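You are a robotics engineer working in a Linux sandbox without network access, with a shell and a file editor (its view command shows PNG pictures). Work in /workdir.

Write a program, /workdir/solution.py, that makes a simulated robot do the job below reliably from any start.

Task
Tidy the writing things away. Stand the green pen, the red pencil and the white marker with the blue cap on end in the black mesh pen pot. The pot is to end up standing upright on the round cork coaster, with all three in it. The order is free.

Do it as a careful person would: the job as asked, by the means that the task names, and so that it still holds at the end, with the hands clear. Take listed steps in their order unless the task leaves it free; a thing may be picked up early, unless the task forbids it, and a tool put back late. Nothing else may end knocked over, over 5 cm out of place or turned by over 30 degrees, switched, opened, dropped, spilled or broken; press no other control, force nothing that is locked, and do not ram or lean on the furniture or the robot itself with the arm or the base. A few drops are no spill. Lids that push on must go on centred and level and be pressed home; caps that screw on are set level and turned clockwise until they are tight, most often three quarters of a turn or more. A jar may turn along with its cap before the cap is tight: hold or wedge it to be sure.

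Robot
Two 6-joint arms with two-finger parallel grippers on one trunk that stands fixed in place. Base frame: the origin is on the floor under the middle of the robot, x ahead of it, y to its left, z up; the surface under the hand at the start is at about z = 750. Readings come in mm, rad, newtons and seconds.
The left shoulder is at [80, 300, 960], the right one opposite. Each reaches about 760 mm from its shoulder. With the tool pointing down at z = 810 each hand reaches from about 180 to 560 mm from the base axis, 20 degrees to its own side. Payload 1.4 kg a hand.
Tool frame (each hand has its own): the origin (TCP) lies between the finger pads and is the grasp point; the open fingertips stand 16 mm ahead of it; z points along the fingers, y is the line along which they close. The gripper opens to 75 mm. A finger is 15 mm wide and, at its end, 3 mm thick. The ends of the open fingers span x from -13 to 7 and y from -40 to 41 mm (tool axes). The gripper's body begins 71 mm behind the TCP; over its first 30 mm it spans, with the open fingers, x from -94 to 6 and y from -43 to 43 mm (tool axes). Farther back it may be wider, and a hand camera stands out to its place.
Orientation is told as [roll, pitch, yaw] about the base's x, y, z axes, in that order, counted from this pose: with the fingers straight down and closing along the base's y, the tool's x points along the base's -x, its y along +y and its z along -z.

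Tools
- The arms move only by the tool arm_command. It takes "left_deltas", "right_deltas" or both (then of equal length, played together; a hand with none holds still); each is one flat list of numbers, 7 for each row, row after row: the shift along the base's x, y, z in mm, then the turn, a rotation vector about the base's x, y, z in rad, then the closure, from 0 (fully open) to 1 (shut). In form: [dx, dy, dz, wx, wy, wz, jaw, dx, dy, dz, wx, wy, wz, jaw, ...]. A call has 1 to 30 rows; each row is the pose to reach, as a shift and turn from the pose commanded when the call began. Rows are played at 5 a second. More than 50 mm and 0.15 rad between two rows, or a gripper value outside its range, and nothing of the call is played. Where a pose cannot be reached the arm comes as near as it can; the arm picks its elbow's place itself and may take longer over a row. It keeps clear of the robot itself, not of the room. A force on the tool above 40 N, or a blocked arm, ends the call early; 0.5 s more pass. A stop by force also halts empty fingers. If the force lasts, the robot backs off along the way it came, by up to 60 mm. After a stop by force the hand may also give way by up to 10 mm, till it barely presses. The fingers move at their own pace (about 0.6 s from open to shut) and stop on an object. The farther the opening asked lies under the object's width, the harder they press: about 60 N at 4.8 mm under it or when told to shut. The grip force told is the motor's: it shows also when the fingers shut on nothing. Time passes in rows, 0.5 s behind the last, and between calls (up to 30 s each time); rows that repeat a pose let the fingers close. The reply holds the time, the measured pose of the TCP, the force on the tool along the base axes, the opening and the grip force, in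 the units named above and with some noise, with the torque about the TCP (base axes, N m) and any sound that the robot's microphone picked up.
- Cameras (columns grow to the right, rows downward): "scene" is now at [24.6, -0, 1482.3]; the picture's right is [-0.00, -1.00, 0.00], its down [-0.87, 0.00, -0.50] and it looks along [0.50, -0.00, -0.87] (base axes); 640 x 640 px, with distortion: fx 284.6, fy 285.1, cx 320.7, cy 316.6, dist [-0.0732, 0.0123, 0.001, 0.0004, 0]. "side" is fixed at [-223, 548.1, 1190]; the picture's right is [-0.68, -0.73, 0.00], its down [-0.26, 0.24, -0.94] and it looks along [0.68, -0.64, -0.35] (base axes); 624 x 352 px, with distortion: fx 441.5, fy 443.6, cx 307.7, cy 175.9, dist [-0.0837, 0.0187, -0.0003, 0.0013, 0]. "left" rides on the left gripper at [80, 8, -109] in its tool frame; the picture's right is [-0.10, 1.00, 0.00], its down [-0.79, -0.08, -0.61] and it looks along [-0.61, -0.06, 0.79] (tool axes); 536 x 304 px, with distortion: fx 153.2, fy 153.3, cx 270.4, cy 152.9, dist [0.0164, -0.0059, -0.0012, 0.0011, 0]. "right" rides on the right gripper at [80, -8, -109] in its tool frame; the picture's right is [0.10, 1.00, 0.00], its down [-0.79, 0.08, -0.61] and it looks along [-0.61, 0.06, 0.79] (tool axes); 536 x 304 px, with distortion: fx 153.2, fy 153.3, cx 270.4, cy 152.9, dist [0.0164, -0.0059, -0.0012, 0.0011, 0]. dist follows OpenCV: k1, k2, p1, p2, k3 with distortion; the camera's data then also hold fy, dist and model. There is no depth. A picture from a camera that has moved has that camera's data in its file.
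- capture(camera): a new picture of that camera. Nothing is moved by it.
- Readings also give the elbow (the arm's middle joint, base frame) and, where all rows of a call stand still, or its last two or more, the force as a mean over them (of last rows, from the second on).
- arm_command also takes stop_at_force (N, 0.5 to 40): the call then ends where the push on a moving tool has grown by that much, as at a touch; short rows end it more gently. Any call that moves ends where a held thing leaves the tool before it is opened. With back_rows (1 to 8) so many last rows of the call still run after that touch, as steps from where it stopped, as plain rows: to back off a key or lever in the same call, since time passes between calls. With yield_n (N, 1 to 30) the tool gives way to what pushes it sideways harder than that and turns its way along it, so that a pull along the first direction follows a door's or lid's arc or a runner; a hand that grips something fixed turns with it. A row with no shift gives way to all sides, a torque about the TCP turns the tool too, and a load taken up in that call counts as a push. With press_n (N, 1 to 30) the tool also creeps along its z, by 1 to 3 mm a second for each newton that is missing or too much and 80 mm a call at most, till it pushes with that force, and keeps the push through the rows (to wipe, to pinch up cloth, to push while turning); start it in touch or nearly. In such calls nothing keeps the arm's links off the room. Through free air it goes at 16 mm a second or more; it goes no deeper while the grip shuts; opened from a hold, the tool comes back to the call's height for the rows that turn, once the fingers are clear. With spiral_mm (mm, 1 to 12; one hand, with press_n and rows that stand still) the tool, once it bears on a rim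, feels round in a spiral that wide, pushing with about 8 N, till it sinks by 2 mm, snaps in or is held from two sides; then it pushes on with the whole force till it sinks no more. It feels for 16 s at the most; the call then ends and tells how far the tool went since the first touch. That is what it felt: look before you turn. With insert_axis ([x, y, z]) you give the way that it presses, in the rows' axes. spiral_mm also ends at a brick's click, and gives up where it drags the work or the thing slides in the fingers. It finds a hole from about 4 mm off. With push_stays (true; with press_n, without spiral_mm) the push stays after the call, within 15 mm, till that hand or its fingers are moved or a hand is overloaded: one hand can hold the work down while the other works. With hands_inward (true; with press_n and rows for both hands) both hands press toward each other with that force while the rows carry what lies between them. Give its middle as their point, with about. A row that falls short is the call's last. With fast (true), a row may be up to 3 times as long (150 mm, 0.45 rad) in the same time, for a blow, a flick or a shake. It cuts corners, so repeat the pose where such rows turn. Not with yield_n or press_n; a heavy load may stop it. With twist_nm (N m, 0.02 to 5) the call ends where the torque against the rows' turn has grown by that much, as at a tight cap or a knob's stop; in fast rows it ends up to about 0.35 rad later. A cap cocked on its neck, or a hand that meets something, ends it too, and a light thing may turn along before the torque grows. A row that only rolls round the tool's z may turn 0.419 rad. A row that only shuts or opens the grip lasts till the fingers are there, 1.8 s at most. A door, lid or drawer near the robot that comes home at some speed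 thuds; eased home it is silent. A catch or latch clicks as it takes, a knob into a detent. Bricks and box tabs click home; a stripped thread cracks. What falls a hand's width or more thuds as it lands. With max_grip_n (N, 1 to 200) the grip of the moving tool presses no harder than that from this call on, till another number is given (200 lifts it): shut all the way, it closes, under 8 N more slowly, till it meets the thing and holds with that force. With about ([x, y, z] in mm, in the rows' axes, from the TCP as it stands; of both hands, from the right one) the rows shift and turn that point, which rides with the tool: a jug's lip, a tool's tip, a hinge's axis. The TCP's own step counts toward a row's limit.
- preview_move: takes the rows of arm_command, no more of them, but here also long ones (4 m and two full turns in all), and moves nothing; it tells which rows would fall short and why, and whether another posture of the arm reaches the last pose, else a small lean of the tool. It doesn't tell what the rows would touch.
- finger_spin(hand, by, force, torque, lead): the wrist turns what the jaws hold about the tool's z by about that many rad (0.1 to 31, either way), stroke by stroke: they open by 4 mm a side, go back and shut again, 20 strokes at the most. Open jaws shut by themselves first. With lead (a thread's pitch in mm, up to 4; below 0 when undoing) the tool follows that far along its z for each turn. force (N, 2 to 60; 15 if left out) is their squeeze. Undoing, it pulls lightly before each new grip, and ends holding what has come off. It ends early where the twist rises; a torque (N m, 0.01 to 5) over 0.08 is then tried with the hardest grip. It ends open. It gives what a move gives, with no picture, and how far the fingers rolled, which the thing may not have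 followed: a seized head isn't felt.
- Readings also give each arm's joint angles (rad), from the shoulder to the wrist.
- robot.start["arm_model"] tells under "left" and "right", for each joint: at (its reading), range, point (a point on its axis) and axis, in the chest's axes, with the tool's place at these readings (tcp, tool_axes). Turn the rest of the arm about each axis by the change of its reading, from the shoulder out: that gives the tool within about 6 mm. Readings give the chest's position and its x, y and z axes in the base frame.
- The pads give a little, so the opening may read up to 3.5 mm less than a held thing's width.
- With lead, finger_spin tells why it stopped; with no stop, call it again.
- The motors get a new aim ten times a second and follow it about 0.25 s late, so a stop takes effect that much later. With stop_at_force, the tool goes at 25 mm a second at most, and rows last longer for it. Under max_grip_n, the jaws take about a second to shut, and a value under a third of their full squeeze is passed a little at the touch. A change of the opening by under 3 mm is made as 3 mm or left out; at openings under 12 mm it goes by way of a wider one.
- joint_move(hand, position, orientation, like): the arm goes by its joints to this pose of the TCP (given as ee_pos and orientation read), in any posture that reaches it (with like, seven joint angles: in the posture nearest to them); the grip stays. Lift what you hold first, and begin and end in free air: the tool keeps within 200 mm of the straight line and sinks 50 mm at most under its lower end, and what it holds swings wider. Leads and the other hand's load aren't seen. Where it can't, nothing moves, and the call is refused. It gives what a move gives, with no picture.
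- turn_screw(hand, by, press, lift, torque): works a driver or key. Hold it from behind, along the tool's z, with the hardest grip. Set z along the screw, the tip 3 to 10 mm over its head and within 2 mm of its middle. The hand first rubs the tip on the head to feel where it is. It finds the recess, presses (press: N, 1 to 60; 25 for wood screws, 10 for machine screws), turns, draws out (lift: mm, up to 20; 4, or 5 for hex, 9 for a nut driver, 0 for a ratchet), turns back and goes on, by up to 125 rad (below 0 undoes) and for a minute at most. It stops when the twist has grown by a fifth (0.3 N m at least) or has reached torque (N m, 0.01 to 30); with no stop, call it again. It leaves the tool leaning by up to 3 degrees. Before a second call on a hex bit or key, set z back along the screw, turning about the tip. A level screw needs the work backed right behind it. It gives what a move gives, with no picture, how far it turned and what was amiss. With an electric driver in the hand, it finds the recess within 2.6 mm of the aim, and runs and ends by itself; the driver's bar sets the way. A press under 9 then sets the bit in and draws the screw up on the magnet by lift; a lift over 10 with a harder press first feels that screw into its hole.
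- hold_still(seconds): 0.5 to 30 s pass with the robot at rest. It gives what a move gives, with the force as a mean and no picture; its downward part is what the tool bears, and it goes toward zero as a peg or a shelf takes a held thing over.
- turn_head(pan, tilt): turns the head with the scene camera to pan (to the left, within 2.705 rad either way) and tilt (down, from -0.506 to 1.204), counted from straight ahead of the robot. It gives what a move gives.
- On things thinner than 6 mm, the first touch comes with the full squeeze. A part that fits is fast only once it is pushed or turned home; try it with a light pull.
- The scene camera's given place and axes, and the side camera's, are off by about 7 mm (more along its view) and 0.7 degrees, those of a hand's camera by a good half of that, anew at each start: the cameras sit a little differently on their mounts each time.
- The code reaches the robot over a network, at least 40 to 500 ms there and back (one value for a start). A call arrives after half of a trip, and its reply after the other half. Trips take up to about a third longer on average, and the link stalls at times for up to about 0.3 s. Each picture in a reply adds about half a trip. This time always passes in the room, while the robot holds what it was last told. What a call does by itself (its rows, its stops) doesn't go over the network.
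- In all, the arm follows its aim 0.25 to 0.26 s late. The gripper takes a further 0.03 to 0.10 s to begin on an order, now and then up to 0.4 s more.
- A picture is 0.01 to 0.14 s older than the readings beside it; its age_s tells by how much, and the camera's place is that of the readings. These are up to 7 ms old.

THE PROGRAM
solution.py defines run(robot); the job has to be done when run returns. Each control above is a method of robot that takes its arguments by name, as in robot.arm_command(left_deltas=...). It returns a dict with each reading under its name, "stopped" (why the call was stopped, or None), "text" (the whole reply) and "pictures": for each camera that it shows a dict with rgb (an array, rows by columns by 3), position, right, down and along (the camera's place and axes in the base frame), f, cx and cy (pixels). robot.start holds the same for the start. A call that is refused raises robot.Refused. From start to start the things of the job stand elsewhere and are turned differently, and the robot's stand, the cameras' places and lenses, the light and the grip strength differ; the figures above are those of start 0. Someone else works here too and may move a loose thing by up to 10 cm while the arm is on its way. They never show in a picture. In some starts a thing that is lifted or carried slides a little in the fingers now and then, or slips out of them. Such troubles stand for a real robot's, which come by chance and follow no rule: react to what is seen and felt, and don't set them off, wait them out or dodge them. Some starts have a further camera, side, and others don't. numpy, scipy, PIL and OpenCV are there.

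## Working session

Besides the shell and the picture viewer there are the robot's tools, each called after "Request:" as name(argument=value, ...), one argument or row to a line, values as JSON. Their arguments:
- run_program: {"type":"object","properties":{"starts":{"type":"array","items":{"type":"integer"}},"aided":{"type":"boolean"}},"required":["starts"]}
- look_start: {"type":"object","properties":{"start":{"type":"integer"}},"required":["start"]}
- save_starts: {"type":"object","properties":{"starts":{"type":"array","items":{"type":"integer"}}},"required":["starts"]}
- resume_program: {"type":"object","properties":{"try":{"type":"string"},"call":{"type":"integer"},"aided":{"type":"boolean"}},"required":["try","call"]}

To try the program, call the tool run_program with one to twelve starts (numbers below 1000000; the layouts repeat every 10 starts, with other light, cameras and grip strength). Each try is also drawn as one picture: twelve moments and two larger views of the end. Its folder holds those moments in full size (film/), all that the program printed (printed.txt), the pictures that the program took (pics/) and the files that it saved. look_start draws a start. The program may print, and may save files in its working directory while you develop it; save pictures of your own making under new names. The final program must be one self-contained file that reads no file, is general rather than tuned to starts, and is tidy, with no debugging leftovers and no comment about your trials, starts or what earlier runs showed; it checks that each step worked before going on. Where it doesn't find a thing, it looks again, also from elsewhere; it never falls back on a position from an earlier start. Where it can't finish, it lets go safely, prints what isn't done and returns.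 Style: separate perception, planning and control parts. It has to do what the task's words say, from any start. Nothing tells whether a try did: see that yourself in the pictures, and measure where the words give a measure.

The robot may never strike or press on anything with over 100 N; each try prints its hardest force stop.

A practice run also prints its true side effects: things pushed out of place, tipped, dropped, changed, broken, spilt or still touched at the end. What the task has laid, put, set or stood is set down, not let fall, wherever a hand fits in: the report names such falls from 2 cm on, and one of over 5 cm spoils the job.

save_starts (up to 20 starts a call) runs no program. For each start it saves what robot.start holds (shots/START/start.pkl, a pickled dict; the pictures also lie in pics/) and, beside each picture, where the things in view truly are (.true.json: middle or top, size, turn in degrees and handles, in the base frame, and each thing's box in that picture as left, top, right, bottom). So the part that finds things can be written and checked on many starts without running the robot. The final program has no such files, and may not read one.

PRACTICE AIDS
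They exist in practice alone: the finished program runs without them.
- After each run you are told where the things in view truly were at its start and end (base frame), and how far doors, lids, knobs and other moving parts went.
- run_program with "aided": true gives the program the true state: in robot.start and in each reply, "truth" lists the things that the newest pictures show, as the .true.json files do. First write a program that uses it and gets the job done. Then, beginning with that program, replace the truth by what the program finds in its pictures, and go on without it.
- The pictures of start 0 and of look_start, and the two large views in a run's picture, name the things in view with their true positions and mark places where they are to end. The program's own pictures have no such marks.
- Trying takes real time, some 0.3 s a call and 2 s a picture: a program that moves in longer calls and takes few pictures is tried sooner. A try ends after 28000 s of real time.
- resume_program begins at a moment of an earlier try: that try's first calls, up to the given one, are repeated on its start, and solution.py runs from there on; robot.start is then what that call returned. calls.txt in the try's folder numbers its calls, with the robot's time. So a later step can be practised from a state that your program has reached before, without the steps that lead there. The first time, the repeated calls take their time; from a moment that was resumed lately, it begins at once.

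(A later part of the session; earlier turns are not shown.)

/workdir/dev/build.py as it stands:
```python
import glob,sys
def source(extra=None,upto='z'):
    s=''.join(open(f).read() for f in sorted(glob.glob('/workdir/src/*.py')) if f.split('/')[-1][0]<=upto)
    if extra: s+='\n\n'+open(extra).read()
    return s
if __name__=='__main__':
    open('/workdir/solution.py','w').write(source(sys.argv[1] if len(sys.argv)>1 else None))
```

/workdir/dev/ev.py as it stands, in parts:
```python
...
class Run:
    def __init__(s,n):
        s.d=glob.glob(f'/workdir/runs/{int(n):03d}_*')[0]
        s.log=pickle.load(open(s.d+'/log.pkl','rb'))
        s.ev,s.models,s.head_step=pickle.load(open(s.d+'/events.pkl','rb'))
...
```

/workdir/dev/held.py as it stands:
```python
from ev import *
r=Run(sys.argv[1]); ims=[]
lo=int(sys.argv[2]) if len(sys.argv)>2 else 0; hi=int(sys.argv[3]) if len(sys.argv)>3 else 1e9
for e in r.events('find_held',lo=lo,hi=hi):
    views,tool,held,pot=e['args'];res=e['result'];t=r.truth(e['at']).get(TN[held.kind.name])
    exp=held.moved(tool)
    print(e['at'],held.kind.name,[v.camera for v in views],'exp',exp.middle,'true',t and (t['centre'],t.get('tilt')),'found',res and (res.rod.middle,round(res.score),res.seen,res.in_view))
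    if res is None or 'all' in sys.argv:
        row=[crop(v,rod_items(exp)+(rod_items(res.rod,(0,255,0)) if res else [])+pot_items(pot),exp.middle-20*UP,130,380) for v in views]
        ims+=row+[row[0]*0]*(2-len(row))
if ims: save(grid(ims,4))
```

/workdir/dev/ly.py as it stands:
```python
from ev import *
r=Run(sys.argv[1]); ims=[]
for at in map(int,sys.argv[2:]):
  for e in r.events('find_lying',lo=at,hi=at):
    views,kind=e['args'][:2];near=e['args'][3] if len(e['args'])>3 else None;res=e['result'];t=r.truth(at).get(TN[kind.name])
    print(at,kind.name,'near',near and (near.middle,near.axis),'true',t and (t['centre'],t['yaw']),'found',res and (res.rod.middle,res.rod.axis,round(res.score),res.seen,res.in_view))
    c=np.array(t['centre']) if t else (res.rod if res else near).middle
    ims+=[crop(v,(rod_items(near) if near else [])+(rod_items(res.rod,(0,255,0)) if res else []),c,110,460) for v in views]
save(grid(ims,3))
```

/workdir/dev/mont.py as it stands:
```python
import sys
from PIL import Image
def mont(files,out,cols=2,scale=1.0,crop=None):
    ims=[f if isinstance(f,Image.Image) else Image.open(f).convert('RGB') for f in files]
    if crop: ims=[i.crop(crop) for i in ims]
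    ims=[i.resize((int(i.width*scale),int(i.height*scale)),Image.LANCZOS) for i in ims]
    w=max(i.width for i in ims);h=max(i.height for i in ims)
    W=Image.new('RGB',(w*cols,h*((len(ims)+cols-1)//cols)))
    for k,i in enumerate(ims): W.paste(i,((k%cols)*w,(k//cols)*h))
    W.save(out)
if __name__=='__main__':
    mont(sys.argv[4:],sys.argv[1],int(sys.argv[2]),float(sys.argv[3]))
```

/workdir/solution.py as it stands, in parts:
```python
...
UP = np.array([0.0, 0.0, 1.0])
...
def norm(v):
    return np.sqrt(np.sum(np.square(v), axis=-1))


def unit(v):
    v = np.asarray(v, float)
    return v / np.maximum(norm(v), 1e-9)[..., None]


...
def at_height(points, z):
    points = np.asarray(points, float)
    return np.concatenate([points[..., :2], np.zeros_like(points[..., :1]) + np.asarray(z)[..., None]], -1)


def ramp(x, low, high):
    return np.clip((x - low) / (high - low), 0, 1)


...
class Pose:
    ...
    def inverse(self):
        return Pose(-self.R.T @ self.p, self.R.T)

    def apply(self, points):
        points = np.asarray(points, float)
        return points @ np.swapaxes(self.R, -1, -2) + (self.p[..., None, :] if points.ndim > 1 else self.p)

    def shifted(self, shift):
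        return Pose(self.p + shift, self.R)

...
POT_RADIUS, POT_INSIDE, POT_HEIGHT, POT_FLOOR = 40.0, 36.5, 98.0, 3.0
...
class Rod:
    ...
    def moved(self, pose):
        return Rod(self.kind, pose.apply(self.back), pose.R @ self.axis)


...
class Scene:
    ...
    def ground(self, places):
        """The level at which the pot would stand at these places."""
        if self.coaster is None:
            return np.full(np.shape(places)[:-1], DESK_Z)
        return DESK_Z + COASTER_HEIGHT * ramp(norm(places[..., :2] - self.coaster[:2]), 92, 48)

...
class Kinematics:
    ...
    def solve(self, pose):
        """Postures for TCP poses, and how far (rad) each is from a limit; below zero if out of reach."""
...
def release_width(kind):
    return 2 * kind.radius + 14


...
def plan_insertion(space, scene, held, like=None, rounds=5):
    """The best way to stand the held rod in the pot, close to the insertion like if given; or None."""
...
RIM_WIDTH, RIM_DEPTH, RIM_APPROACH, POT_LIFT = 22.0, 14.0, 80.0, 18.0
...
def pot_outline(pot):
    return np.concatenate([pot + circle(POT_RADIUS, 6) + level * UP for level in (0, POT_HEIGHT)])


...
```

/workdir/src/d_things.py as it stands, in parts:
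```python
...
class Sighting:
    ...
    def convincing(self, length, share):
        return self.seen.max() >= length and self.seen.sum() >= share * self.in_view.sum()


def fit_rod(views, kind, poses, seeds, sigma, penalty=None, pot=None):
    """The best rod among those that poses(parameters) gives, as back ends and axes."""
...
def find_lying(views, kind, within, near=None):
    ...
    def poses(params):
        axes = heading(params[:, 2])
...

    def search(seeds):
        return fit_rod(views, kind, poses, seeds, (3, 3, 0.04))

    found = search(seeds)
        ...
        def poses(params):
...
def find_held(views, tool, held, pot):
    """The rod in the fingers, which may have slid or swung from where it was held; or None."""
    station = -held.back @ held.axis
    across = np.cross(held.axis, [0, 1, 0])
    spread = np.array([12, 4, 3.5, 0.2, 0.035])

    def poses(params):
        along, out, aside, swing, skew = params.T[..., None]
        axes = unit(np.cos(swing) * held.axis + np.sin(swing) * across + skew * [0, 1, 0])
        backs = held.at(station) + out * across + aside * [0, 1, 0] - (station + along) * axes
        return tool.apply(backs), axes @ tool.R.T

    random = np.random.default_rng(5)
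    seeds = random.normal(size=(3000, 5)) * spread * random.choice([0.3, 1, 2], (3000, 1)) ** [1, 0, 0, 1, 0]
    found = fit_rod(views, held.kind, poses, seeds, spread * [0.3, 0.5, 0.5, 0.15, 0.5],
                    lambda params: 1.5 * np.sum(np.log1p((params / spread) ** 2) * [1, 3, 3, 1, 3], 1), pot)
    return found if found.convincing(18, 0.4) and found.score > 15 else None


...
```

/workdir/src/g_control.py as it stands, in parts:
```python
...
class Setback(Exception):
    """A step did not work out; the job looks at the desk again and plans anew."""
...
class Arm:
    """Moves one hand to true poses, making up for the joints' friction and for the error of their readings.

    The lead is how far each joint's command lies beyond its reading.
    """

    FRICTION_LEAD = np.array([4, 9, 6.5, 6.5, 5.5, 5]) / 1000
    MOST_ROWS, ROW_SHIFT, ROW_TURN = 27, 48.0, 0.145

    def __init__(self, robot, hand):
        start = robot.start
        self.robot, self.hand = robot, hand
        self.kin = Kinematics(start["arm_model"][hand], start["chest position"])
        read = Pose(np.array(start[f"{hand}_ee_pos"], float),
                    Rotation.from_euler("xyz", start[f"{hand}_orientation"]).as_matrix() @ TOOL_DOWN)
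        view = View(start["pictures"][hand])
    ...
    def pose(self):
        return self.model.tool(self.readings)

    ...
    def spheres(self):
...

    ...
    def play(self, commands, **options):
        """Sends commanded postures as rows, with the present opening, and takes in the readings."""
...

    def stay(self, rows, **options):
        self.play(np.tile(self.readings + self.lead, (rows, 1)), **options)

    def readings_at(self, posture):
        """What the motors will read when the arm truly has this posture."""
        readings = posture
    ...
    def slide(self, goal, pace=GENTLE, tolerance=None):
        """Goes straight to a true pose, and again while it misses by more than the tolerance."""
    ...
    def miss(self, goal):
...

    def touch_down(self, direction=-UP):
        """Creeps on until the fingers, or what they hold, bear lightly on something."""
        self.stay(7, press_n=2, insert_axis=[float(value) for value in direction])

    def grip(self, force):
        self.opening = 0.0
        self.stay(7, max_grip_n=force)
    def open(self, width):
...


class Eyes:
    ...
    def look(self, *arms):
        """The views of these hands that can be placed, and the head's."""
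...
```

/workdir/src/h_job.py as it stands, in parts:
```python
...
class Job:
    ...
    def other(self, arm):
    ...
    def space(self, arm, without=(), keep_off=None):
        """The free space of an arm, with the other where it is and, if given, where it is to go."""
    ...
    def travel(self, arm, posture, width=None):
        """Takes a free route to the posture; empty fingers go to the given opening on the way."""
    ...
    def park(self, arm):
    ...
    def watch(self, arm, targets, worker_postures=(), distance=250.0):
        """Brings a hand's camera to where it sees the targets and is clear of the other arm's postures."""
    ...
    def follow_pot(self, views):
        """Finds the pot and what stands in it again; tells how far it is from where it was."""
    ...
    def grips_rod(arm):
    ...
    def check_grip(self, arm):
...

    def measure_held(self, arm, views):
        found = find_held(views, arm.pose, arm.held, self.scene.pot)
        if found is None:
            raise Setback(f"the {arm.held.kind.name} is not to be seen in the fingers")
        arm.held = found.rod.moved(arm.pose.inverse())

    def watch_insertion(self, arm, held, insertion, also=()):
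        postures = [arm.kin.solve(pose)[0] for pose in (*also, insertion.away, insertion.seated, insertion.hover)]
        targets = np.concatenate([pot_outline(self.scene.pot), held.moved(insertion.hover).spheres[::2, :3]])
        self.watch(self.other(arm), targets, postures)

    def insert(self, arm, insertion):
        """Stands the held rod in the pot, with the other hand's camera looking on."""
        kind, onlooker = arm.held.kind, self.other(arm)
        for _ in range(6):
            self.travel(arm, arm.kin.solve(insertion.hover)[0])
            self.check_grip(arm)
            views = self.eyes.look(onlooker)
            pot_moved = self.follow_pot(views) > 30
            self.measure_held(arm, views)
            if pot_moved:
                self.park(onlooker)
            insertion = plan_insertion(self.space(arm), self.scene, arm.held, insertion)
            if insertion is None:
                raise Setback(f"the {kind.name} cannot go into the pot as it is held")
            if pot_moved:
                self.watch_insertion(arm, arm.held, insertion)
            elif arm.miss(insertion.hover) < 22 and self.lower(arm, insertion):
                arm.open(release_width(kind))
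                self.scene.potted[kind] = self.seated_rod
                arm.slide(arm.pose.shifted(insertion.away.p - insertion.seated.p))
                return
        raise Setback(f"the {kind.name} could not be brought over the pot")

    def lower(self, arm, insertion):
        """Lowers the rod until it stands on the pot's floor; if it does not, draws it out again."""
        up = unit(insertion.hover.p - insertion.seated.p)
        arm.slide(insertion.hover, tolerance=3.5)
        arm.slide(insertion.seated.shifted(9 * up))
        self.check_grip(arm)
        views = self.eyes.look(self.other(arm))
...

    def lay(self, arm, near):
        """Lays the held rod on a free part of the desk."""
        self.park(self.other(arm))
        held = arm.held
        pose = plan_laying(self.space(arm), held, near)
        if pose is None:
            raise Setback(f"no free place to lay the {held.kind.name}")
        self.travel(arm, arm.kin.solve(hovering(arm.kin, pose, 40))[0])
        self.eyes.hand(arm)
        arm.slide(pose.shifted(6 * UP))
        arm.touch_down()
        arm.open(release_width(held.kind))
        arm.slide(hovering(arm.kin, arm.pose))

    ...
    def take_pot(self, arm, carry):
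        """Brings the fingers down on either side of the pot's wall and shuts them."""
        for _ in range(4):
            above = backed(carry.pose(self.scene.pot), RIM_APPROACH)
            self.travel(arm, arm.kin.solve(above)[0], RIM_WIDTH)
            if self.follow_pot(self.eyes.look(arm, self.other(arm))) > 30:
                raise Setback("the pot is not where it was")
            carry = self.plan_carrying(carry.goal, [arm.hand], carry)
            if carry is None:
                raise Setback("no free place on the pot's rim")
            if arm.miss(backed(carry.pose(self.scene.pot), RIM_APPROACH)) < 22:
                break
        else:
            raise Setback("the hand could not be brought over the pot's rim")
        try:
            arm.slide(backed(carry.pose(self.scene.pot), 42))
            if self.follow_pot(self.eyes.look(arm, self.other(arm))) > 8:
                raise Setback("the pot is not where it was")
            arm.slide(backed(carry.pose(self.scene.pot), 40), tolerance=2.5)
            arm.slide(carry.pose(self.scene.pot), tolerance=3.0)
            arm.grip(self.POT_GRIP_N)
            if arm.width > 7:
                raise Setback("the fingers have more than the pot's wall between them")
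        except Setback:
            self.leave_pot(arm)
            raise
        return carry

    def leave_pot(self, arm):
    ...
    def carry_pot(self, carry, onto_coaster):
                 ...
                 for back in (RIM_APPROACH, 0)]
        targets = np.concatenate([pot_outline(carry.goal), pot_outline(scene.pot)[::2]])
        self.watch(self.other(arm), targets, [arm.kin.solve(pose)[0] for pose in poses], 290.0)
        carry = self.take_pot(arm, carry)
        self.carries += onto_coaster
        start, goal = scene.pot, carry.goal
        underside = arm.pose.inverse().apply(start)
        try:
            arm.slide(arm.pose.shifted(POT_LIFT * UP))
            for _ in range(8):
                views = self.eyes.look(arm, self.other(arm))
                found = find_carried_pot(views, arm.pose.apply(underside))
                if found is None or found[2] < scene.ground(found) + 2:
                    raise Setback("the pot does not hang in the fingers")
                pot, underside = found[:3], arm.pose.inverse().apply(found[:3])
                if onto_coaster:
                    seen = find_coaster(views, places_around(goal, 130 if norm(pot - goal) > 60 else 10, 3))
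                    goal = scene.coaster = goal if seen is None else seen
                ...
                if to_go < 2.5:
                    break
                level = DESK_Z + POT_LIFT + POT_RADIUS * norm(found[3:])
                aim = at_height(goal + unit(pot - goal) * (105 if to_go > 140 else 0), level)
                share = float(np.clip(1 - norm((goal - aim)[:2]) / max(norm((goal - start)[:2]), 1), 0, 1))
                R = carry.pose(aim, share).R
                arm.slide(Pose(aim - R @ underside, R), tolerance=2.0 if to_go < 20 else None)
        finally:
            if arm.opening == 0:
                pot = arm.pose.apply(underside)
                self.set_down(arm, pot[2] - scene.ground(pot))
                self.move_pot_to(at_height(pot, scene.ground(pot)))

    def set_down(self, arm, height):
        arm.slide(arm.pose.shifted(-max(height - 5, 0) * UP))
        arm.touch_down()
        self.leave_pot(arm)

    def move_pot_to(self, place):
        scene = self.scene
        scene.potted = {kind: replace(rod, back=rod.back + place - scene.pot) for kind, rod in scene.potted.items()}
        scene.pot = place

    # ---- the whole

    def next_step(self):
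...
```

View /workdir/dev/a.png

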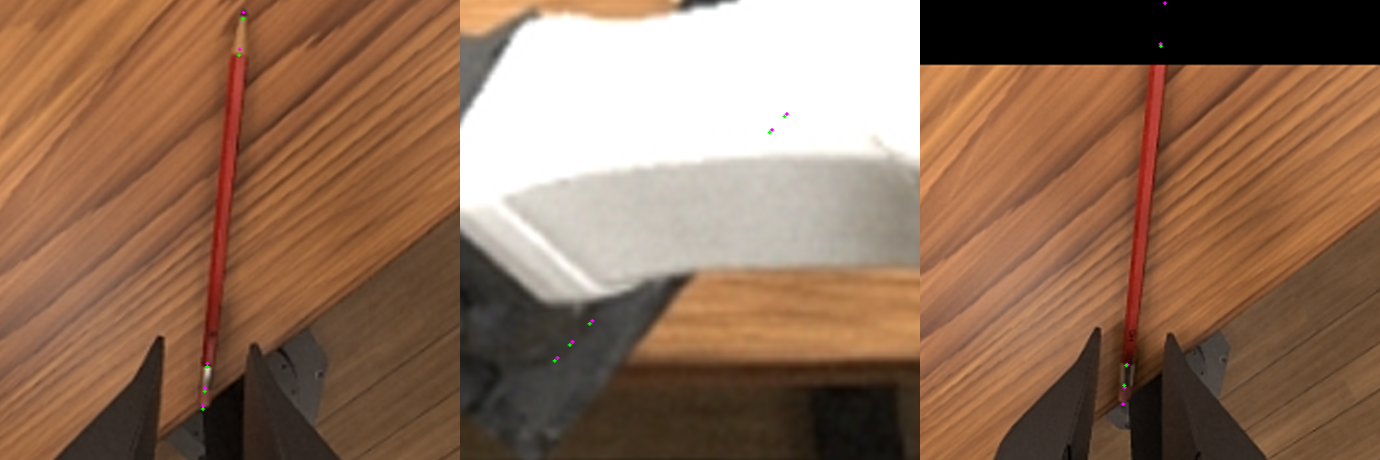

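```bash
cd /workdir; python3 - <<'E'
import re
def sub(f,a,b):
    s=open(f).read(); assert s.count(a)==1,(f,a,s.count(a)); open(f,'w').write(s.replace(a,b))
f='src/d_things.py'
sub(f,'''    def search(seeds):
        return fit_rod(views, kind, poses, seeds, (3, 3, 0.04))
''','''    def moved(params):
        return 0 if near is None else 15 * ramp(norm(poses(params)[0] - near.back), 5, 25)

    def search(seeds):
        return fit_rod(views, kind, poses, seeds, (3, 3, 0.04), moved)
''')
sub(f,'''    return found if found.convincing(18, 0.4) and found.score > 15 else None''','''    return found if found.convincing(14, 0.25) and found.score > 10 else None''')
f='src/g_control.py'
sub(f,'''    def stay(self, rows, **options):
        self.play(np.tile(self.readings + self.lead, (rows, 1)), **options)
''','''    def stay(self, rows, **options):
        """Holds the posture, without the push that a touch has left."""
        lead = np.clip(self.lead, -self.FRICTION_LEAD, self.FRICTION_LEAD)
        self.play(np.tile(self.readings + lead, (rows, 1)), **options)
''')
sub(f,'''        self.stay(7, press_n=2, insert_axis=[float(value) for value in direction])
''','''        self.stay(7, press_n=2, insert_axis=[float(value) for value in direction])
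        pressed = self.kin.pose(self.readings + self.lead).shifted(self.TOUCH_LEAD * direction)
        self.lead = self.kin.solve(pressed)[0] - self.readings
''')
sub(f,'''    MOST_ROWS, ROW''','''    TOUCH_LEAD = 7.0
    MOST_ROWS, ROW''')
f='src/h_job.py'
s=open(f).read()
a=s.index('    def measure_held'); b=s.index('    def lay(self')
s=s[:a]+'''    def measure_held(self, arm, views):
        """Finds how the rod sits in the fingers now; tells whether it was seen."""
        found = find_held(views, arm.pose, arm.held, self.scene.pot)
        if found:
            arm.held = found.rod.moved(arm.pose.inverse())
        return found is not None

    def watch_insertion(self, arm, held, insertion, also=()):
        postures = [arm.kin.solve(pose)[0] for pose in (*also, insertion.away, insertion.seated, insertion.hover)]
        targets = np.concatenate([pot_outline(self.scene.pot), held.moved(insertion.hover).spheres[::2, :3]])
        self.watch(self.other(arm), targets, postures)

    def insert(self, arm, insertion):
        """Stands the held rod in the pot, with the other hand's camera looking on."""
        kind, onlooker = arm.held.kind, self.other(arm)
        for _ in range(6):
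            self.travel(arm, arm.kin.solve(insertion.hover)[0])
            self.check_grip(arm)
            views = self.eyes.look(onlooker)
            pot_moved = self.follow_pot(views) > 30
            if not self.measure_held(arm, views):
                raise Setback(f"the {kind.name} is not to be seen in the fingers")
            if pot_moved:
                self.park(onlooker)
            insertion = plan_insertion(self.space(arm), self.scene, arm.held, insertion)
            if insertion is None:
                raise Setback(f"the {kind.name} cannot go into the pot as it is held")
            if pot_moved:
                self.watch_insertion(arm, arm.held, insertion)
            elif arm.miss(insertion.hover) < 22 and self.lower(arm, insertion):
                return
        raise Setback(f"the {kind.name} could not be brought over the pot")

    def lower(self, arm, insertion):
        """Lowers the rod and lets it go on the pot's floor; if it does not get there, draws it out again."""
        up = unit(insertion.hover.p - insertion.seated.p)
        arm.slide(insertion.hover, tolerance=3.5)
        seated = False
        try:
            arm.slide(insertion.seated.shifted(9 * up))
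            self.check_grip(arm)
            views = self.eyes.look(self.other(arm))
            self.follow_pot(views)
            self.measure_held(arm, views)
            foot = min(arm.held.moved(arm.pose).ends - self.scene.pot, key=lambda end: end[2])
            if norm(foot[:2]) < POT_INSIDE + 3 and foot[2] < 30:
                arm.touch_down(-up)
                seated = True
        finally:
            if seated or not self.grips_rod(arm):
                self.scene.potted[arm.held.kind] = arm.held.moved(arm.pose)
                arm.open(release_width(arm.held.kind))
                arm.slide(arm.pose.shifted(insertion.away.p - insertion.seated.p))
            else:
                arm.slide(insertion.hover)
        return seated

'''+s[b:]
open(f,'w').write(s)
sub(f,'''            arm.slide(arm.pose.shifted(POT_LIFT * UP))
''','''            arm.slide(arm.pose.shifted(POT_LIFT * UP), tolerance=6.0)
''')
sub(f,'''            if arm.opening == 0:
                pot = arm.pose.apply(underside)
                self.set_down(arm, pot[2] - scene.ground(pot))
                self.move_pot_to(at_height(pot, scene.ground(pot)))

    def set_down(self, arm, height):
        arm.slide(arm.pose.shifted(-max(height - 5, 0) * UP))
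        arm.touch_down()
        self.leave_pot(arm)
''','''            pot = arm.pose.apply(underside)
            self.move_pot_to(at_height(pot, scene.ground(pot)))
            self.set_down(arm, pot[2] - scene.pot[2])

    def set_down(self, arm, height):
        try:
            if self.grips_pot(arm):
                arm.slide(arm.pose.shifted(-max(height - 5, 0) * UP))
                arm.touch_down()
        finally:
            self.leave_pot(arm)

    @staticmethod
    def grips_pot(arm):
        return 1.0 < arm.width < 7.5
''')
sub(f,'''            if arm.width > 7:
                raise Setback("the fingers have more than the pot's wall between them")''','''            if not self.grips_pot(arm):
                raise Setback("the fingers have not shut on the pot's wall alone")''')
E
python3 dev/build.py dev/rec.py; python3 -m pyflakes solution.py | head
```

```text
python3.13: No module named pyflakes
```

Request:
run_program(
  starts=[0,1,2,3],
  aided=true,
)

```text
start 0: the program ran to its end; ended at 332 s after 168 calls; force stops 0; side effects: none; picture: runs/006_start0/film.png
truly, at the start (base frame, mm): pencil middle [371.0, -96.0, 754.0], turned -65.0 degrees; pen pot middle [546.0, 120.0, 799.0], turned 89.0 degrees; pen middle [341.0, 214.0, 755.0], turned -96.0 degrees; marker pen middle [426.0, 228.0, 759.0], turned 119.0 degrees; coaster middle [507.0, -149.0, 753.0], turned 166.0 degrees; microfibre cloth middle [433.0, -382.0, 751.0], its own corners [[335.0, -298.0, 751.0], [348.0, -475.0, 751.0], [525.0, -463.0, 751.0], [512.0, -287.0, 751.0]], 100% lying open; forward arrow key middle [719.0, 329.0, 776.0], slid to -0.0 (shut 0.0, open 3.0); down arrow key middle [719.0, 348.0, 776.0], slid to -0.0 (shut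 0.0, open 3.0); foam windscreen middle [710.0, 375.0, 1011.0], turned -88.0 degrees; back arrow key middle [719.0, 367.0, 776.0], slid to -0.0 (shut 0.0, open 3.0); fn key middle [719.0, 396.0, 776.0], slid to -0.0 (shut 0.0, open 3.0); microphone middle [737.0, 379.0, 953.0], turned to -0.0 degrees (shut 0.0, open -45.0); menu key middle [719.0, 420.0, 776.0], slid to -0.0 (shut 0.0, open 3.0); up arrow key middle [738.0, 348.0, 778.0], slid to -0.0 (shut 0.0, open 3.0); second shift key middle [738.0, 387.0, 778.0], slid to -0.0 (shut 0.0, open 3.0); second alt key middle [719.0, 444.0, 776.0], slid to -0.0 (shut 0.0, open 3.0)
truly, at the end (base frame, mm): pencil middle [509.0, -133.0, 832.0], turned -121.0 degrees; pen pot middle [510.0, -152.0, 805.0], turned 106.0 degrees; pen middle [508.0, -149.0, 821.0], turned -112.0 degrees; marker pen middle [522.0, -153.0, 824.0], turned -30.0 degrees; coaster middle [507.0, -149.0, 753.0], turned 166.0 degrees; microfibre cloth middle [433.0, -382.0, 751.0], its own corners [[335.0, -298.0, 751.0], [348.0, -475.0, 751.0], [525.0, -463.0, 751.0], [512.0, -287.0, 751.0]], 100% lying open; foam windscreen middle [710.0, 375.0, 1011.0], turned -88.0 degrees
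truly, parts that move: forward arrow key slides from 0 (shut) to 3 (open) mm: -0 at the start, -0 to -0 on the way, -0 at the end; down arrow key slides from 0 (shut) to 3 (open) mm: -0 at the start, -0 to -0 on the way, -0 at the end; back arrow key slides from 0 (shut) to 3 (open) mm: -0 at the start, -0 to -0 on the way, -0 at the end; fn key slides from 0 (shut) to 3 (open) mm: -0 at the start, -0 to -0 on the way, -0 at the end; microphone turns from 0 (shut) to -45 (open) degrees: -0 at the start, -0 to -0 on the way, -0 at the end; menu key slides from 0 (shut) to 3 (open) mm: -0 at the start, -0 to -0 on the way, -0 at the end; up arrow key slides from 0 (shut) to 3 (open) mm: -0 at the start, -0 to -0 on the way, -0 at the end; second shift key slides from 0 (shut) to 3 (open) mm: -0 at the start, -0 to -0 on the way, -0 at the end
[10 t=8] pot_rod left marker
Trying again: the marker is not to be seen
[24 t=38] pot_rod left marker
[58 t=112] pot_rod left pen
[87 t=181] pot_rod right pencil
[118 t=244] carry_pot left 
Done: all three stand in the pot, and the pot on the coaster.
calls 169 clock 330.7 cpu 74

start 1: the program ran to its end; ended at 543 s after 256 calls; force stops 0; side effects: none; picture: runs/006_start1/film.png
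truly, at the start (base frame, mm): pencil middle [354.0, -206.0, 754.0], turned 10.0 degrees; pen pot middle [468.0, 88.0, 799.0], turned 165.0 degrees; pen middle [349.0, 159.0, 755.0], turned 177.0 degrees; marker pen middle [463.0, 297.0, 759.0], turned -15.0 degrees; coaster middle [446.0, -99.0, 753.0], turned -103.0 degrees; microfibre cloth middle [383.0, -382.0, 751.0], its own corners [[285.0, -298.0, 751.0], [298.0, -475.0, 751.0], [475.0, -463.0, 751.0], [462.0, -287.0, 751.0]], 100% lying open; side monitor power button middle [583.0, -441.0, 817.0], slid to -0.0 (shut 0.0, open 2.0); forward arrow key middle [669.0, 329.0, 776.0], slid to -0.0 (shut 0.0, open 3.0); down arrow key middle [669.0, 348.0, 776.0], slid to -0.0 (shut 0.0, open 3.0); back arrow key middle [669.0, 367.0, 776.0], slid to -0.0 (shut 0.0, open 3.0); foam windscreen middle [660.0, 375.0, 1011.0], turned -88.0 degrees; microphone middle [687.0, 379.0, 953.0], turned to -0.0 degrees (shut 0.0, open -45.0); fn key middle [669.0, 396.0, 776.0], slid to -0.0 (shut 0.0, open 3.0); up arrow key middle [688.0, 348.0, 778.0], slid to -0.0 (shut 0.0, open 3.0); menu key middle [669.0, 420.0, 776.0], slid to -0.0 (shut 0.0, open 3.0); second shift key middle [688.0, 387.0, 778.0], slid to -0.0 (shut 0.0, open 3.0)
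truly, at the end (base frame, mm): pencil middle [431.0, -90.0, 832.0], turned 104.0 degrees; pen pot middle [443.0, -104.0, 805.0], turned 152.0 degrees; pen middle [447.0, -93.0, 819.0], turned 14.0 degrees; marker pen middle [453.0, -116.0, 826.0], turned 109.0 degrees; coaster middle [446.0, -99.0, 753.0], turned -103.0 degrees; microfibre cloth middle [383.0, -382.0, 751.0], its own corners [[285.0, -298.0, 751.0], [298.0, -475.0, 751.0], [475.0, -463.0, 751.0], [462.0, -287.0, 751.0]], 100% lying open; side monitor power button middle [583.0, -441.0, 817.0], slid to -0.0 (shut 0.0, open 2.0); foam windscreen middle [660.0, 375.0, 1011.0], turned -88.0 degrees; microphone middle [687.0, 379.0, 953.0], turned to -0.0 degrees (shut 0.0, open -45.0); forward arrow key middle [669.0, 329.0, 776.0], slid to -0.0 (shut 0.0, open 3.0); down arrow key middle [669.0, 348.0, 776.0], slid to -0.0 (shut 0.0, open 3.0); back arrow key middle [669.0, 367.0, 776.0], slid to -0.0 (shut 0.0, open 3.0); fn key middle [669.0, 396.0, 776.0], slid to -0.0 (shut 0.0, open 3.0); menu key middle [669.0, 420.0, 776.0], slid to -0.0 (shut 0.0, open 3.0); up arrow key middle [688.0, 348.0, 778.0], slid to -0.0 (shut 0.0, open 3.0)
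truly, parts that move: side monitor power button slides from 0 (shut) to 2 (open) mm: -0 at the start, -0 to -0 on the way, -0 at the end; forward arrow key slides from 0 (shut) to 3 (open) mm: -0 at the start, -0 to -0 on the way, -0 at the end; down arrow key slides from 0 (shut) to 3 (open) mm: -0 at the start, -0 to -0 on the way, -0 at the end; back arrow key slides from 0 (shut) to 3 (open) mm: -0 at the start, -0 to -0 on the way, -0 at the end; microphone turns from 0 (shut) to -45 (open) degrees: -0 at the start, -0 to -0 on the way, -0 at the end; fn key slides from 0 (shut) to 3 (open) mm: -0 at the start, -0 to -0 on the way, -0 at the end; up arrow key slides from 0 (shut) to 3 (open) mm: -0 at the start, -0 to -0 on the way, -0 at the end; menu key slides from 0 (shut) to 3 (open) mm: -0 at the start, -0 to -0 on the way, -0 at the end
[10 t=8] pot_rod left marker
Trying again: the marker is not to be seen
[26 t=45] pot_rod left marker
Trying again: the marker is not to be seen
[42 t=83] pot_rod left marker
Trying again: the marker is not to be seen
[58 t=121] pot_rod left marker
Trying again: the marker is not to be seen
[74 t=158] pot_rod left marker
Trying again: the marker is not to be seen in the fingers
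[91 t=194] lay left marker
[103 t=218] pot_rod left marker
Trying again: the marker is not to be seen in the fingers
[116 t=249] lay left marker
[129 t=279] pot_rod left marker
[156 t=340] pot_rod right pen
[188 t=410] pot_rod right pencil
[217 t=473] carry_pot left 
Done: all three stand in the pot, and the pot on the coaster.
calls 257 clock 541.8 cpu 129

start 2: the program ran to its end; ended at 773 s after 269 calls; force stops 0; side effects: none; picture: runs/006_start2/film.png
truly, at the start (base frame, mm): pencil middle [453.0, -184.0, 754.0], turned -37.0 degrees; pen pot middle [479.0, -2.0, 799.0], turned -164.0 degrees; pen middle [479.0, 299.0, 755.0], turned -90.0 degrees; marker pen middle [560.0, 225.0, 759.0], turned 107.0 degrees; coaster middle [613.0, -177.0, 753.0], turned 147.0 degrees; microfibre cloth middle [533.0, -432.0, 751.0], its own corners [[435.0, -348.0, 751.0], [448.0, -525.0, 751.0], [625.0, -513.0, 751.0], [612.0, -337.0, 751.0]], 100% lying open; foam windscreen middle [810.0, 325.0, 1011.0], turned -88.0 degrees; down arrow key middle [819.0, 298.0, 776.0], slid to -0.0 (shut 0.0, open 3.0); back arrow key middle [819.0, 317.0, 776.0], slid to -0.0 (shut 0.0, open 3.0); forward arrow key middle [819.0, 279.0, 776.0], slid to -0.0 (shut 0.0, open 3.0); fn key middle [819.0, 346.0, 776.0], slid to -0.0 (shut 0.0, open 3.0); menu key middle [819.0, 370.0, 776.0], slid to -0.0 (shut 0.0, open 3.0); second alt key middle [819.0, 394.0, 776.0], slid to -0.0 (shut 0.0, open 3.0); microphone middle [837.0, 329.0, 953.0], turned to -0.0 degrees (shut 0.0, open -45.0)
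truly, at the end (base frame, mm): pencil middle [619.0, -157.0, 832.0], turned -59.0 degrees; pen pot middle [616.0, -176.0, 805.0], turned 167.0 degrees; pen middle [604.0, -184.0, 820.0], turned 104.0 degrees; marker pen middle [616.0, -181.0, 821.0], turned -77.0 degrees; coaster middle [614.0, -177.0, 753.0], turned 147.0 degrees; microfibre cloth middle [533.0, -432.0, 751.0], its own corners [[435.0, -348.0, 751.0], [448.0, -525.0, 751.0], [625.0, -513.0, 751.0], [612.0, -337.0, 751.0]], 100% lying open
truly, parts that move: down arrow key slides from 0 (shut) to 3 (open) mm: -0 at the start, -0 to -0 on the way, -0 at the end; back arrow key slides from 0 (shut) to 3 (open) mm: -0 at the start, -0 to -0 on the way, -0 at the end; forward arrow key slides from 0 (shut) to 3 (open) mm: -0 at the start, -0 to -0 on the way, -0 at the end; fn key slides from 0 (shut) to 3 (open) mm: -0 at the start, -0 to -0 on the way, -0 at the end; menu key slides from 0 (shut) to 3 (open) mm: -0 at the start, -0 to -0 on the way, -0 at the end; second alt key slides from 0 (shut) to 3 (open) mm: -0 at the start, -0 to -0 on the way, -0 at the end; microphone turns from 0 (shut) to -45 (open) degrees: -0 at the start, -0 to -0 on the way, -0 at the end; second shift key slides from 0 (shut) to 3 (open) mm: -0 at the start, -0 to -0 on the way, -0 at the end
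[10 t=9] pot_rod left marker
[38 t=79] pot_rod left pen
[65 t=147] pot_rod right pencil
[103 t=264] carry_pot right 
[162 t=440] carry_pot right 
[216 t=610] carry_pot right 
Done: all three stand in the pot, and the pot on the coaster.
calls 270 clock 772.6 cpu 234

start 3: the program ran to its end; ended at 307 s after 153 calls; force stops 0; side effects: none; picture: runs/006_start3/film.png
truly, at the start (base frame, mm): pencil middle [572.0, -168.0, 754.0], turned -80.0 degrees; pen pot middle [430.0, -10.0, 799.0], turned -120.0 degrees; pen middle [359.0, 126.0, 755.0], turned 103.0 degrees; marker pen middle [444.0, 219.0, 759.0], turned -60.0 degrees; coaster middle [522.0, 95.0, 753.0], turned 150.0 degrees; forward arrow key middle [453.0, 423.0, 776.0], slid to -0.0 (shut 0.0, open 3.0); down arrow key middle [439.0, 436.0, 776.0], slid to -0.0 (shut 0.0, open 3.0); microphone middle [430.0, 471.0, 953.0], turned to -0.0 degrees (shut 0.0, open -45.0); back arrow key middle [426.0, 450.0, 776.0], slid to -0.0 (shut 0.0, open 3.0); up arrow key middle [453.0, 450.0, 778.0], slid to -0.0 (shut 0.0, open 3.0); foam windscreen middle [414.0, 449.0, 1011.0], turned -43.0 degrees; fn key middle [405.0, 470.0, 776.0], slid to -0.0 (shut 0.0, open 3.0); second shift key middle [425.0, 477.0, 778.0], slid to -0.0 (shut 0.0, open 3.0); menu key middle [388.0, 487.0, 776.0], slid to -0.0 (shut 0.0, open 3.0); pgdn key middle [495.0, 466.0, 781.0], slid to -0.0 (shut 0.0, open 3.0); enter key middle [442.0, 487.0, 780.0], slid to -0.0 (shut 0.0, open 3.0)
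truly, at the end (base frame, mm): pencil middle [528.0, 77.0, 833.0], turned -33.0 degrees; pen pot middle [521.0, 94.0, 805.0], turned -136.0 degrees; pen middle [530.0, 105.0, 821.0], turned -22.0 degrees; marker pen middle [532.0, 89.0, 825.0], turned -38.0 degrees; coaster middle [522.0, 95.0, 753.0], turned 150.0 degrees; foam windscreen middle [414.0, 449.0, 1011.0], turned -43.0 degrees; microphone middle [430.0, 471.0, 953.0], turned to -0.0 degrees (shut 0.0, open -45.0); back arrow key middle [426.0, 450.0, 776.0], slid to -0.0 (shut 0.0, open 3.0); down arrow key middle [439.0, 436.0, 776.0], slid to -0.0 (shut 0.0, open 3.0); forward arrow key middle [453.0, 423.0, 776.0], slid to -0.0 (shut 0.0, open 3.0); fn key middle [405.0, 470.0, 776.0], slid to -0.0 (shut 0.0, open 3.0); menu key middle [388.0, 487.0, 776.0], slid to -0.0 (shut 0.0, open 3.0); second alt key middle [371.0, 504.0, 776.0], slid to -0.0 (shut 0.0, open 3.0); up arrow key middle [453.0, 450.0, 778.0], slid to -0.0 (shut 0.0, open 3.0); second shift key middle [425.0, 477.0, 778.0], slid to -0.0 (shut 0.0, open 3.0); slash key middle [400.0, 502.0, 778.0], slid to -0.0 (shut 0.0, open 3.0)
truly, parts that move: forward arrow key slides from 0 (shut) to 3 (open) mm: -0 at the start, -0 to -0 on the way, -0 at the end; down arrow key slides from 0 (shut) to 3 (open) mm: -0 at the start, -0 to -0 on the way, -0 at the end; microphone turns from 0 (shut) to -45 (open) degrees: -0 at the start, -0 to -0 on the way, -0 at the end; back arrow key slides from 0 (shut) to 3 (open) mm: -0 at the start, -0 to -0 on the way, -0 at the end; up arrow key slides from 0 (shut) to 3 (open) mm: -0 at the start, -0 to -0 on the way, -0 at the end; fn key slides from 0 (shut) to 3 (open) mm: -0 at the start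, -0 to -0 on the way, -0 at the end; second shift key slides from 0 (shut) to 3 (open) mm: -0 at the start, -0 to -0 on the way, -0 at the end; menu key slides from 0 (shut) to 3 (open) mm: -0 at the start, -0 to -0 on the way, -0 at the end
[12 t=11] pot_rod left marker
[41 t=74] pot_rod left pen
Trying again: the pen is not to be seen
[56 t=108] pot_rod left pen
[86 t=172] pot_rod right pencil
[116 t=236] carry_pot left 
Done: all three stand in the pot, and the pot on the coaster.
calls 154 clock 306.0 cpu 68
```

```bash
cd /workdir/dev; sed -i "s|s.d=glob.glob(f'/workdir/runs/{int(n):03d}_\*')\[0\]|a,_,b=str(n).partition('_');s.d=glob.glob(f'/workdir/runs/{int(a):03d}_start{b or chr(42)}')[0]|" ev.py; grep -n "s.d=" ev.py; python3 tr.py 6_1 0 130 | cut -c1-230 | grep -v "^[0-9]* [lr][0-9]* \(follow\|open\)\? \?w=[0-9.]* f=\[[-0-9 ]*\] *$"
```

```text
7:        a,_,b=str(n).partition('_');s.d=glob.glob(f'/workdir/runs/{int(a):03d}_start{b or chr(42)}')[0]
0  <pencil [354 -206 754] y10 t0> <pen pot [468 88 799] y165 t0> <pen [349 159 755] y177 t0> <marker pen [463 297 759] y-15 t0> <coaster [446 -99 753] y-103 t0>
4 fix 0.85 [-0.9 -4.0 5.4][-0.6 0.7 0.7] 
5 l8 fix 0.85 [5.4 -15.6 8.2][0.4 3.0 0.7] follow w=75.0 f=[4 2 3] 
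9 fix 0.86 [-0.5 -0.2 0.1][0.4 -0.1 0.1] 
10 r17 fix 0.85 [-0.6 -1.0 -1.3][0.2 0.7 0.2] coaster[-12 -1 0] pot[-10 -3 0] lying:marker[-8 -3 0](156) lying:pen[-8 -4 0](80) lying:pencil[-10 -1 0](183) pot_rod follow w=75.0 f=[2 -2 1] 
14 fix 0.78 [-3.7 0.2 0.6][-0.1 0.0 0.1] 
15 l5 lying:marker[-7 -5 0](92) slide miss[0.9 0.3 -0.3][0.2 -0.1 -0.1] w=42.0 f=[-1 1 2] 
17 l4 fix 0.77 [-0.3 0.8 -0.4][-0.0 -0.2 -0.1] lying:marker NONE open w=42.0 f=[-0 0 2] 
18 l8 slide miss[-0.7 -0.7 -2.4][0.0 0.1 -0.2] w=42.0 f=[0 0 -2] 
25 fix 0.87 [0.3 0.6 0.2][-0.0 0.0 0.0] 
26 r17 fix 0.85 [-0.1 0.3 0.0][-0.0 0.0 0.0] coaster[-13 -1 0] pot[-12 -4 0] lying:marker[-9 -5 0](155) lying:pen[-9 -5 0](79) lying:pencil[-11 -0 0](200) pot_rod follow w=75.0 f=[-6 -2 -2] 
30 fix 0.77 [-0.4 -0.4 0.0][-0.0 -0.1 0.0] 
31 l5 lying:marker[-10 -6 0](92) slide miss[0.2 0.4 1.2][-0.1 -0.3 0.2] w=42.0 f=[0 1 2] 
33 l4 fix 0.80 [0.4 0.5 -0.5][-0.1 -0.1 -0.1] lying:marker NONE open w=42.0 f=[-2 1 2] 
34 l8 slide miss[-1.3 -0.7 -1.9][0.3 0.3 -0.2] w=42.0 f=[0 1 -2] 
41 fix 0.87 [0.2 0.6 -0.4][-0.0 -0.0 -0.1] 
42 r17 fix 0.85 [0.0 0.3 0.8][-0.0 0.1 0.0] coaster[-14 -1 0] pot[-13 -4 0] lying:marker[-10 -5 0](153) lying:pen[-10 -5 0](78) lying:pencil[-11 0 0](186) pot_rod follow w=75.0 f=[-4 -0 -2] 
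46 fix 0.79 [-0.3 -0.0 0.3][0.0 -0.0 0.0] 
47 l5 lying:marker[-10 -6 0](93) slide miss[0.9 0.2 0.5][-0.1 -0.4 -0.3] w=42.0 f=[-0 1 2] 
49 l4 fix 0.80 [-0.2 0.5 -0.1][-0.0 -0.0 0.0] lying:marker NONE open w=42.0 f=[-0 1 2] 
50 l8 slide miss[-0.8 0.7 -1.8][0.2 0.5 0.2] w=42.0 f=[-2 -0 -3] 
57 fix 0.88 [0.1 0.4 -0.7][-0.0 -0.1 -0.1] 
58 r17 fix 0.85 [0.0 -0.5 -0.2][0.0 0.0 -0.0] coaster[-15 -1 0] pot[-13 -4 0] lying:marker[-10 -5 0](154) lying:pen[-10 -5 0](73) lying:pencil[-12 1 0](180) pot_rod follow w=75.0 f=[-4 -1 -2] 
62 fix 0.79 [-0.2 -0.1 0.4][0.0 -0.0 -0.0] 
63 l5 lying:marker[-10 -6 0](93) slide miss[-0.9 -0.4 -1.4][-0.1 0.2 -0.1] w=42.0 f=[-0 1 3] 
65 l4 fix 0.80 [-0.3 0.2 0.0][-0.0 -0.0 0.0] lying:marker NONE open w=42.0 f=[-0 1 3] 
66 l8 slide miss[-2.4 0.3 -2.9][0.1 0.5 -0.2] w=42.0 f=[-0 0 -2] 
73 fix 0.88 [-0.1 0.9 -0.5][-0.0 -0.0 0.0] 
74 r19 fix 0.85 [0.3 0.2 0.3][0.0 0.1 0.0] coaster[-15 -1 0] pot[-14 -4 0] lying:marker[-10 -5 0](155) lying:pen[-10 -5 0](77) lying:pencil[-12 1 0](199) pot_rod follow w=75.0 f=[-4 -1 0] 
77 fix 0.81 [-3.4 -0.4 -0.5][0.3 -0.0 0.3] 
78 l6 lying:marker[-11 -7 0](110) slide miss[0.8 -0.9 0.8][0.3 -0.4 -0.2] w=42.0 f=[-6 1 1] 
80 l4 fix 0.87 [-1.5 1.0 0.3][-0.1 -0.1 -0.1] lying:marker[-10 -6 0](38) slide miss[1.7 -1.4 1.2][-0.1 0.0 -0.0] w=42.0 f=[-3 1 1] 
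82 l7 touch_down w=42.0 f=[-4 0 5] 
83 l7 grip w=19.3 f=[1 1 6] 
84 l6 slide miss[-2.1 2.4 -11.1][0.0 0.7 0.3] w=19.3 f=[5 0 -2]  <marker pen [448 298 788] y-15 t1>
85 l23 follow w=19.3 f=[0 -0 2]  <marker pen [514 92 919] y18 t65>
87 fix 0.85 [2.3 -2.5 -0.8][-0.3 0.4 -0.4] 
88 l3 pot[-15 -5 0] held:marker[-14 -1 -7](34) follow w=19.3 f=[6 -5 -2]  <marker pen [509 97 937] y16 t65>
90 fix 0.84 [0.2 -0.2 0.1][-0.1 0.0 -0.0] 
91 r19 pot[-14 -5 0] held:marker NONE lay follow w=75.0 f=[5 -2 3] 
92 l22 follow w=19.3 f=[-0 -1 1]  <marker pen [402 256 802] y11 t4>
94 l5 fix 0.87 [-0.1 -0.7 1.0][-0.0 0.1 -0.4] slide miss[-0.1 -0.7 -0.8][0.0 0.1 -0.2] w=19.3 f=[0 1 2]  <marker pen [403 256 767] y11 t4>
95 l7 touch_down w=19.3 f=[-1 -0 5]  <marker pen [403 256 763] y11 t4>
96 l4 open w=32.2 f=[1 -1 4]  <marker pen [402 255 759] y11 t0>
97 l8 slide miss[-3.7 2.5 -6.4][0.3 0.6 0.2] w=32.2 f=[0 -2 -4] 
102 fix 0.88 [0.0 0.8 -0.1][-0.0 -0.0 -0.1] 
103 r15 fix 0.85 [0.0 0.2 0.2][0.0 0.0 -0.1] coaster[-13 -2 0] pot[-11 -4 0] lying:marker[-7 -2 0](175) lying:pen[-8 -5 0](77) lying:pencil[-12 -1 0](199) pot_rod follow w=75.0 f=[-6 -3 -1] 
106 fix 0.86 [0.2 1.3 0.6][-0.2 0.1 0.1] 
107 l5 lying:marker[-8 -3 0](133) slide miss[3.5 -0.3 0.2][-0.1 -0.6 0.1] w=42.0 f=[-1 0 1] 
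109 l4 fix 0.85 [0.7 0.8 0.4][-0.1 -0.1 0.1] lying:marker[-9 -2 0](58) slide miss[2.0 -0.5 0.3][-0.1 -0.5 -0.1] w=42.0 f=[0 0 2] 
110 l7 touch_down w=42.0 f=[1 -1 6] 
111 l7 grip w=19.3 f=[-5 1 3] 
112 l6 slide miss[-2.6 0.6 -8.9][0.2 0.8 -0.0] w=19.3 f=[0 -0 -2]  <marker pen [399 256 790] y11 t1>
113 l26 follow w=19.3 f=[2 -1 2]  <marker pen [490 86 931] y9 t80>
115 fix 0.86 [0.2 -0.3 0.4][-0.1 0.1 0.0] 
116 r15 pot[-12 -4 0] held:marker NONE lay follow w=75.0 f=[4 -2 1] 
117 l18 follow w=19.3 f=[-0 2 0]  <marker pen [433 49 917] y-66 t44>
118 l17 w=19.3 f=[-2 4 1]  <marker pen [355 36 798] y-101 t1>
120 l5 fix 0.84 [4.0 4.5 -2.8][-0.2 0.3 -0.2] slide miss[-0.7 0.3 -1.0][-0.0 0.4 -0.3] w=19.3 f=[-3 5 1]  <marker pen [354 31 763] y-101 t1>
121 l7 touch_down w=19.3 f=[-3 4 3]  <marker pen [354 30 760] y-101 t1>
123 l8 slide miss[-3.1 2.1 -8.5][1.0 0.7 0.3] w=32.5 f=[1 -1 -1] 
128 fix 0.87 [-0.3 0.9 -0.9][-0.1 -0.1 -0.1] 
129 r15 fix 0.84 [-0.1 -0.5 -0.2][0.1 0.1 -0.0] coaster[-14 -1 0] pot[-13 -3 0] lying:marker[-11 -1 0](174) lying:pen[-10 -4 0](75) lying:pencil[-12 -0 0](184) pot_rod follow w=75.0 f=[-1 -1 1] 
```

```bash
cd /workdir/dev; python3 ly.py 6_1 15 17; cp a.png b1.png; python3 held.py 6_1 0 130 ; cp a.png b2.png; python3 tr.py 6_0 | grep "lying.*NONE" | cut -c1-150;  python3 tr.py 6_3 | grep "lying.*NONE" | cut -c1-150; python3 mont.py a.png 1 1 b1.png b2.png
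```

```text
15 marker near (array([455.03, 293.79, 759.  ]), array([ 0.96, -0.28,  0.  ])) true ([463.0, 297.0, 759.0], -15.0) found (array([455.58, 292.37, 759.  ]), array([ 0.96, -0.27,  0.  ]), 92, array([23.36, 44.6 ]), array([26.98, 49.38]))
17 marker near (array([455.58, 292.37, 759.  ]), array([ 0.96, -0.27,  0.  ])) true ([463.0, 297.0, 759.0], -15.0) found None
88 marker ['right', 'scene'] exp [502.65  90.24 924.1 ] true ([514.0, 92.0, 919.0], 65) found (array([499.57,  90.85, 911.81]), 34, array([33.13,  0.  ]), array([36.6,  0. ]))
91 marker ['right', 'scene'] exp [497.39  97.06 930.92] true ([509.0, 97.0, 937.0], 65) found None
116 marker ['right', 'scene'] exp [479.69  82.76 938.44] true ([490.0, 86.0, 931.0], 80) found None
16 l4 fix 0.83 [-0.7 -1.2 1.6][0.1 -0.1 0.2] lying:marker NONE open w=42.1 f=[0 1 2] 
47 l4 fix 0.77 [1.0 0.4 1.4][0.3 0.3 0.1] lying:pen NONE open w=33.5 f=[-1 1 1] 
```

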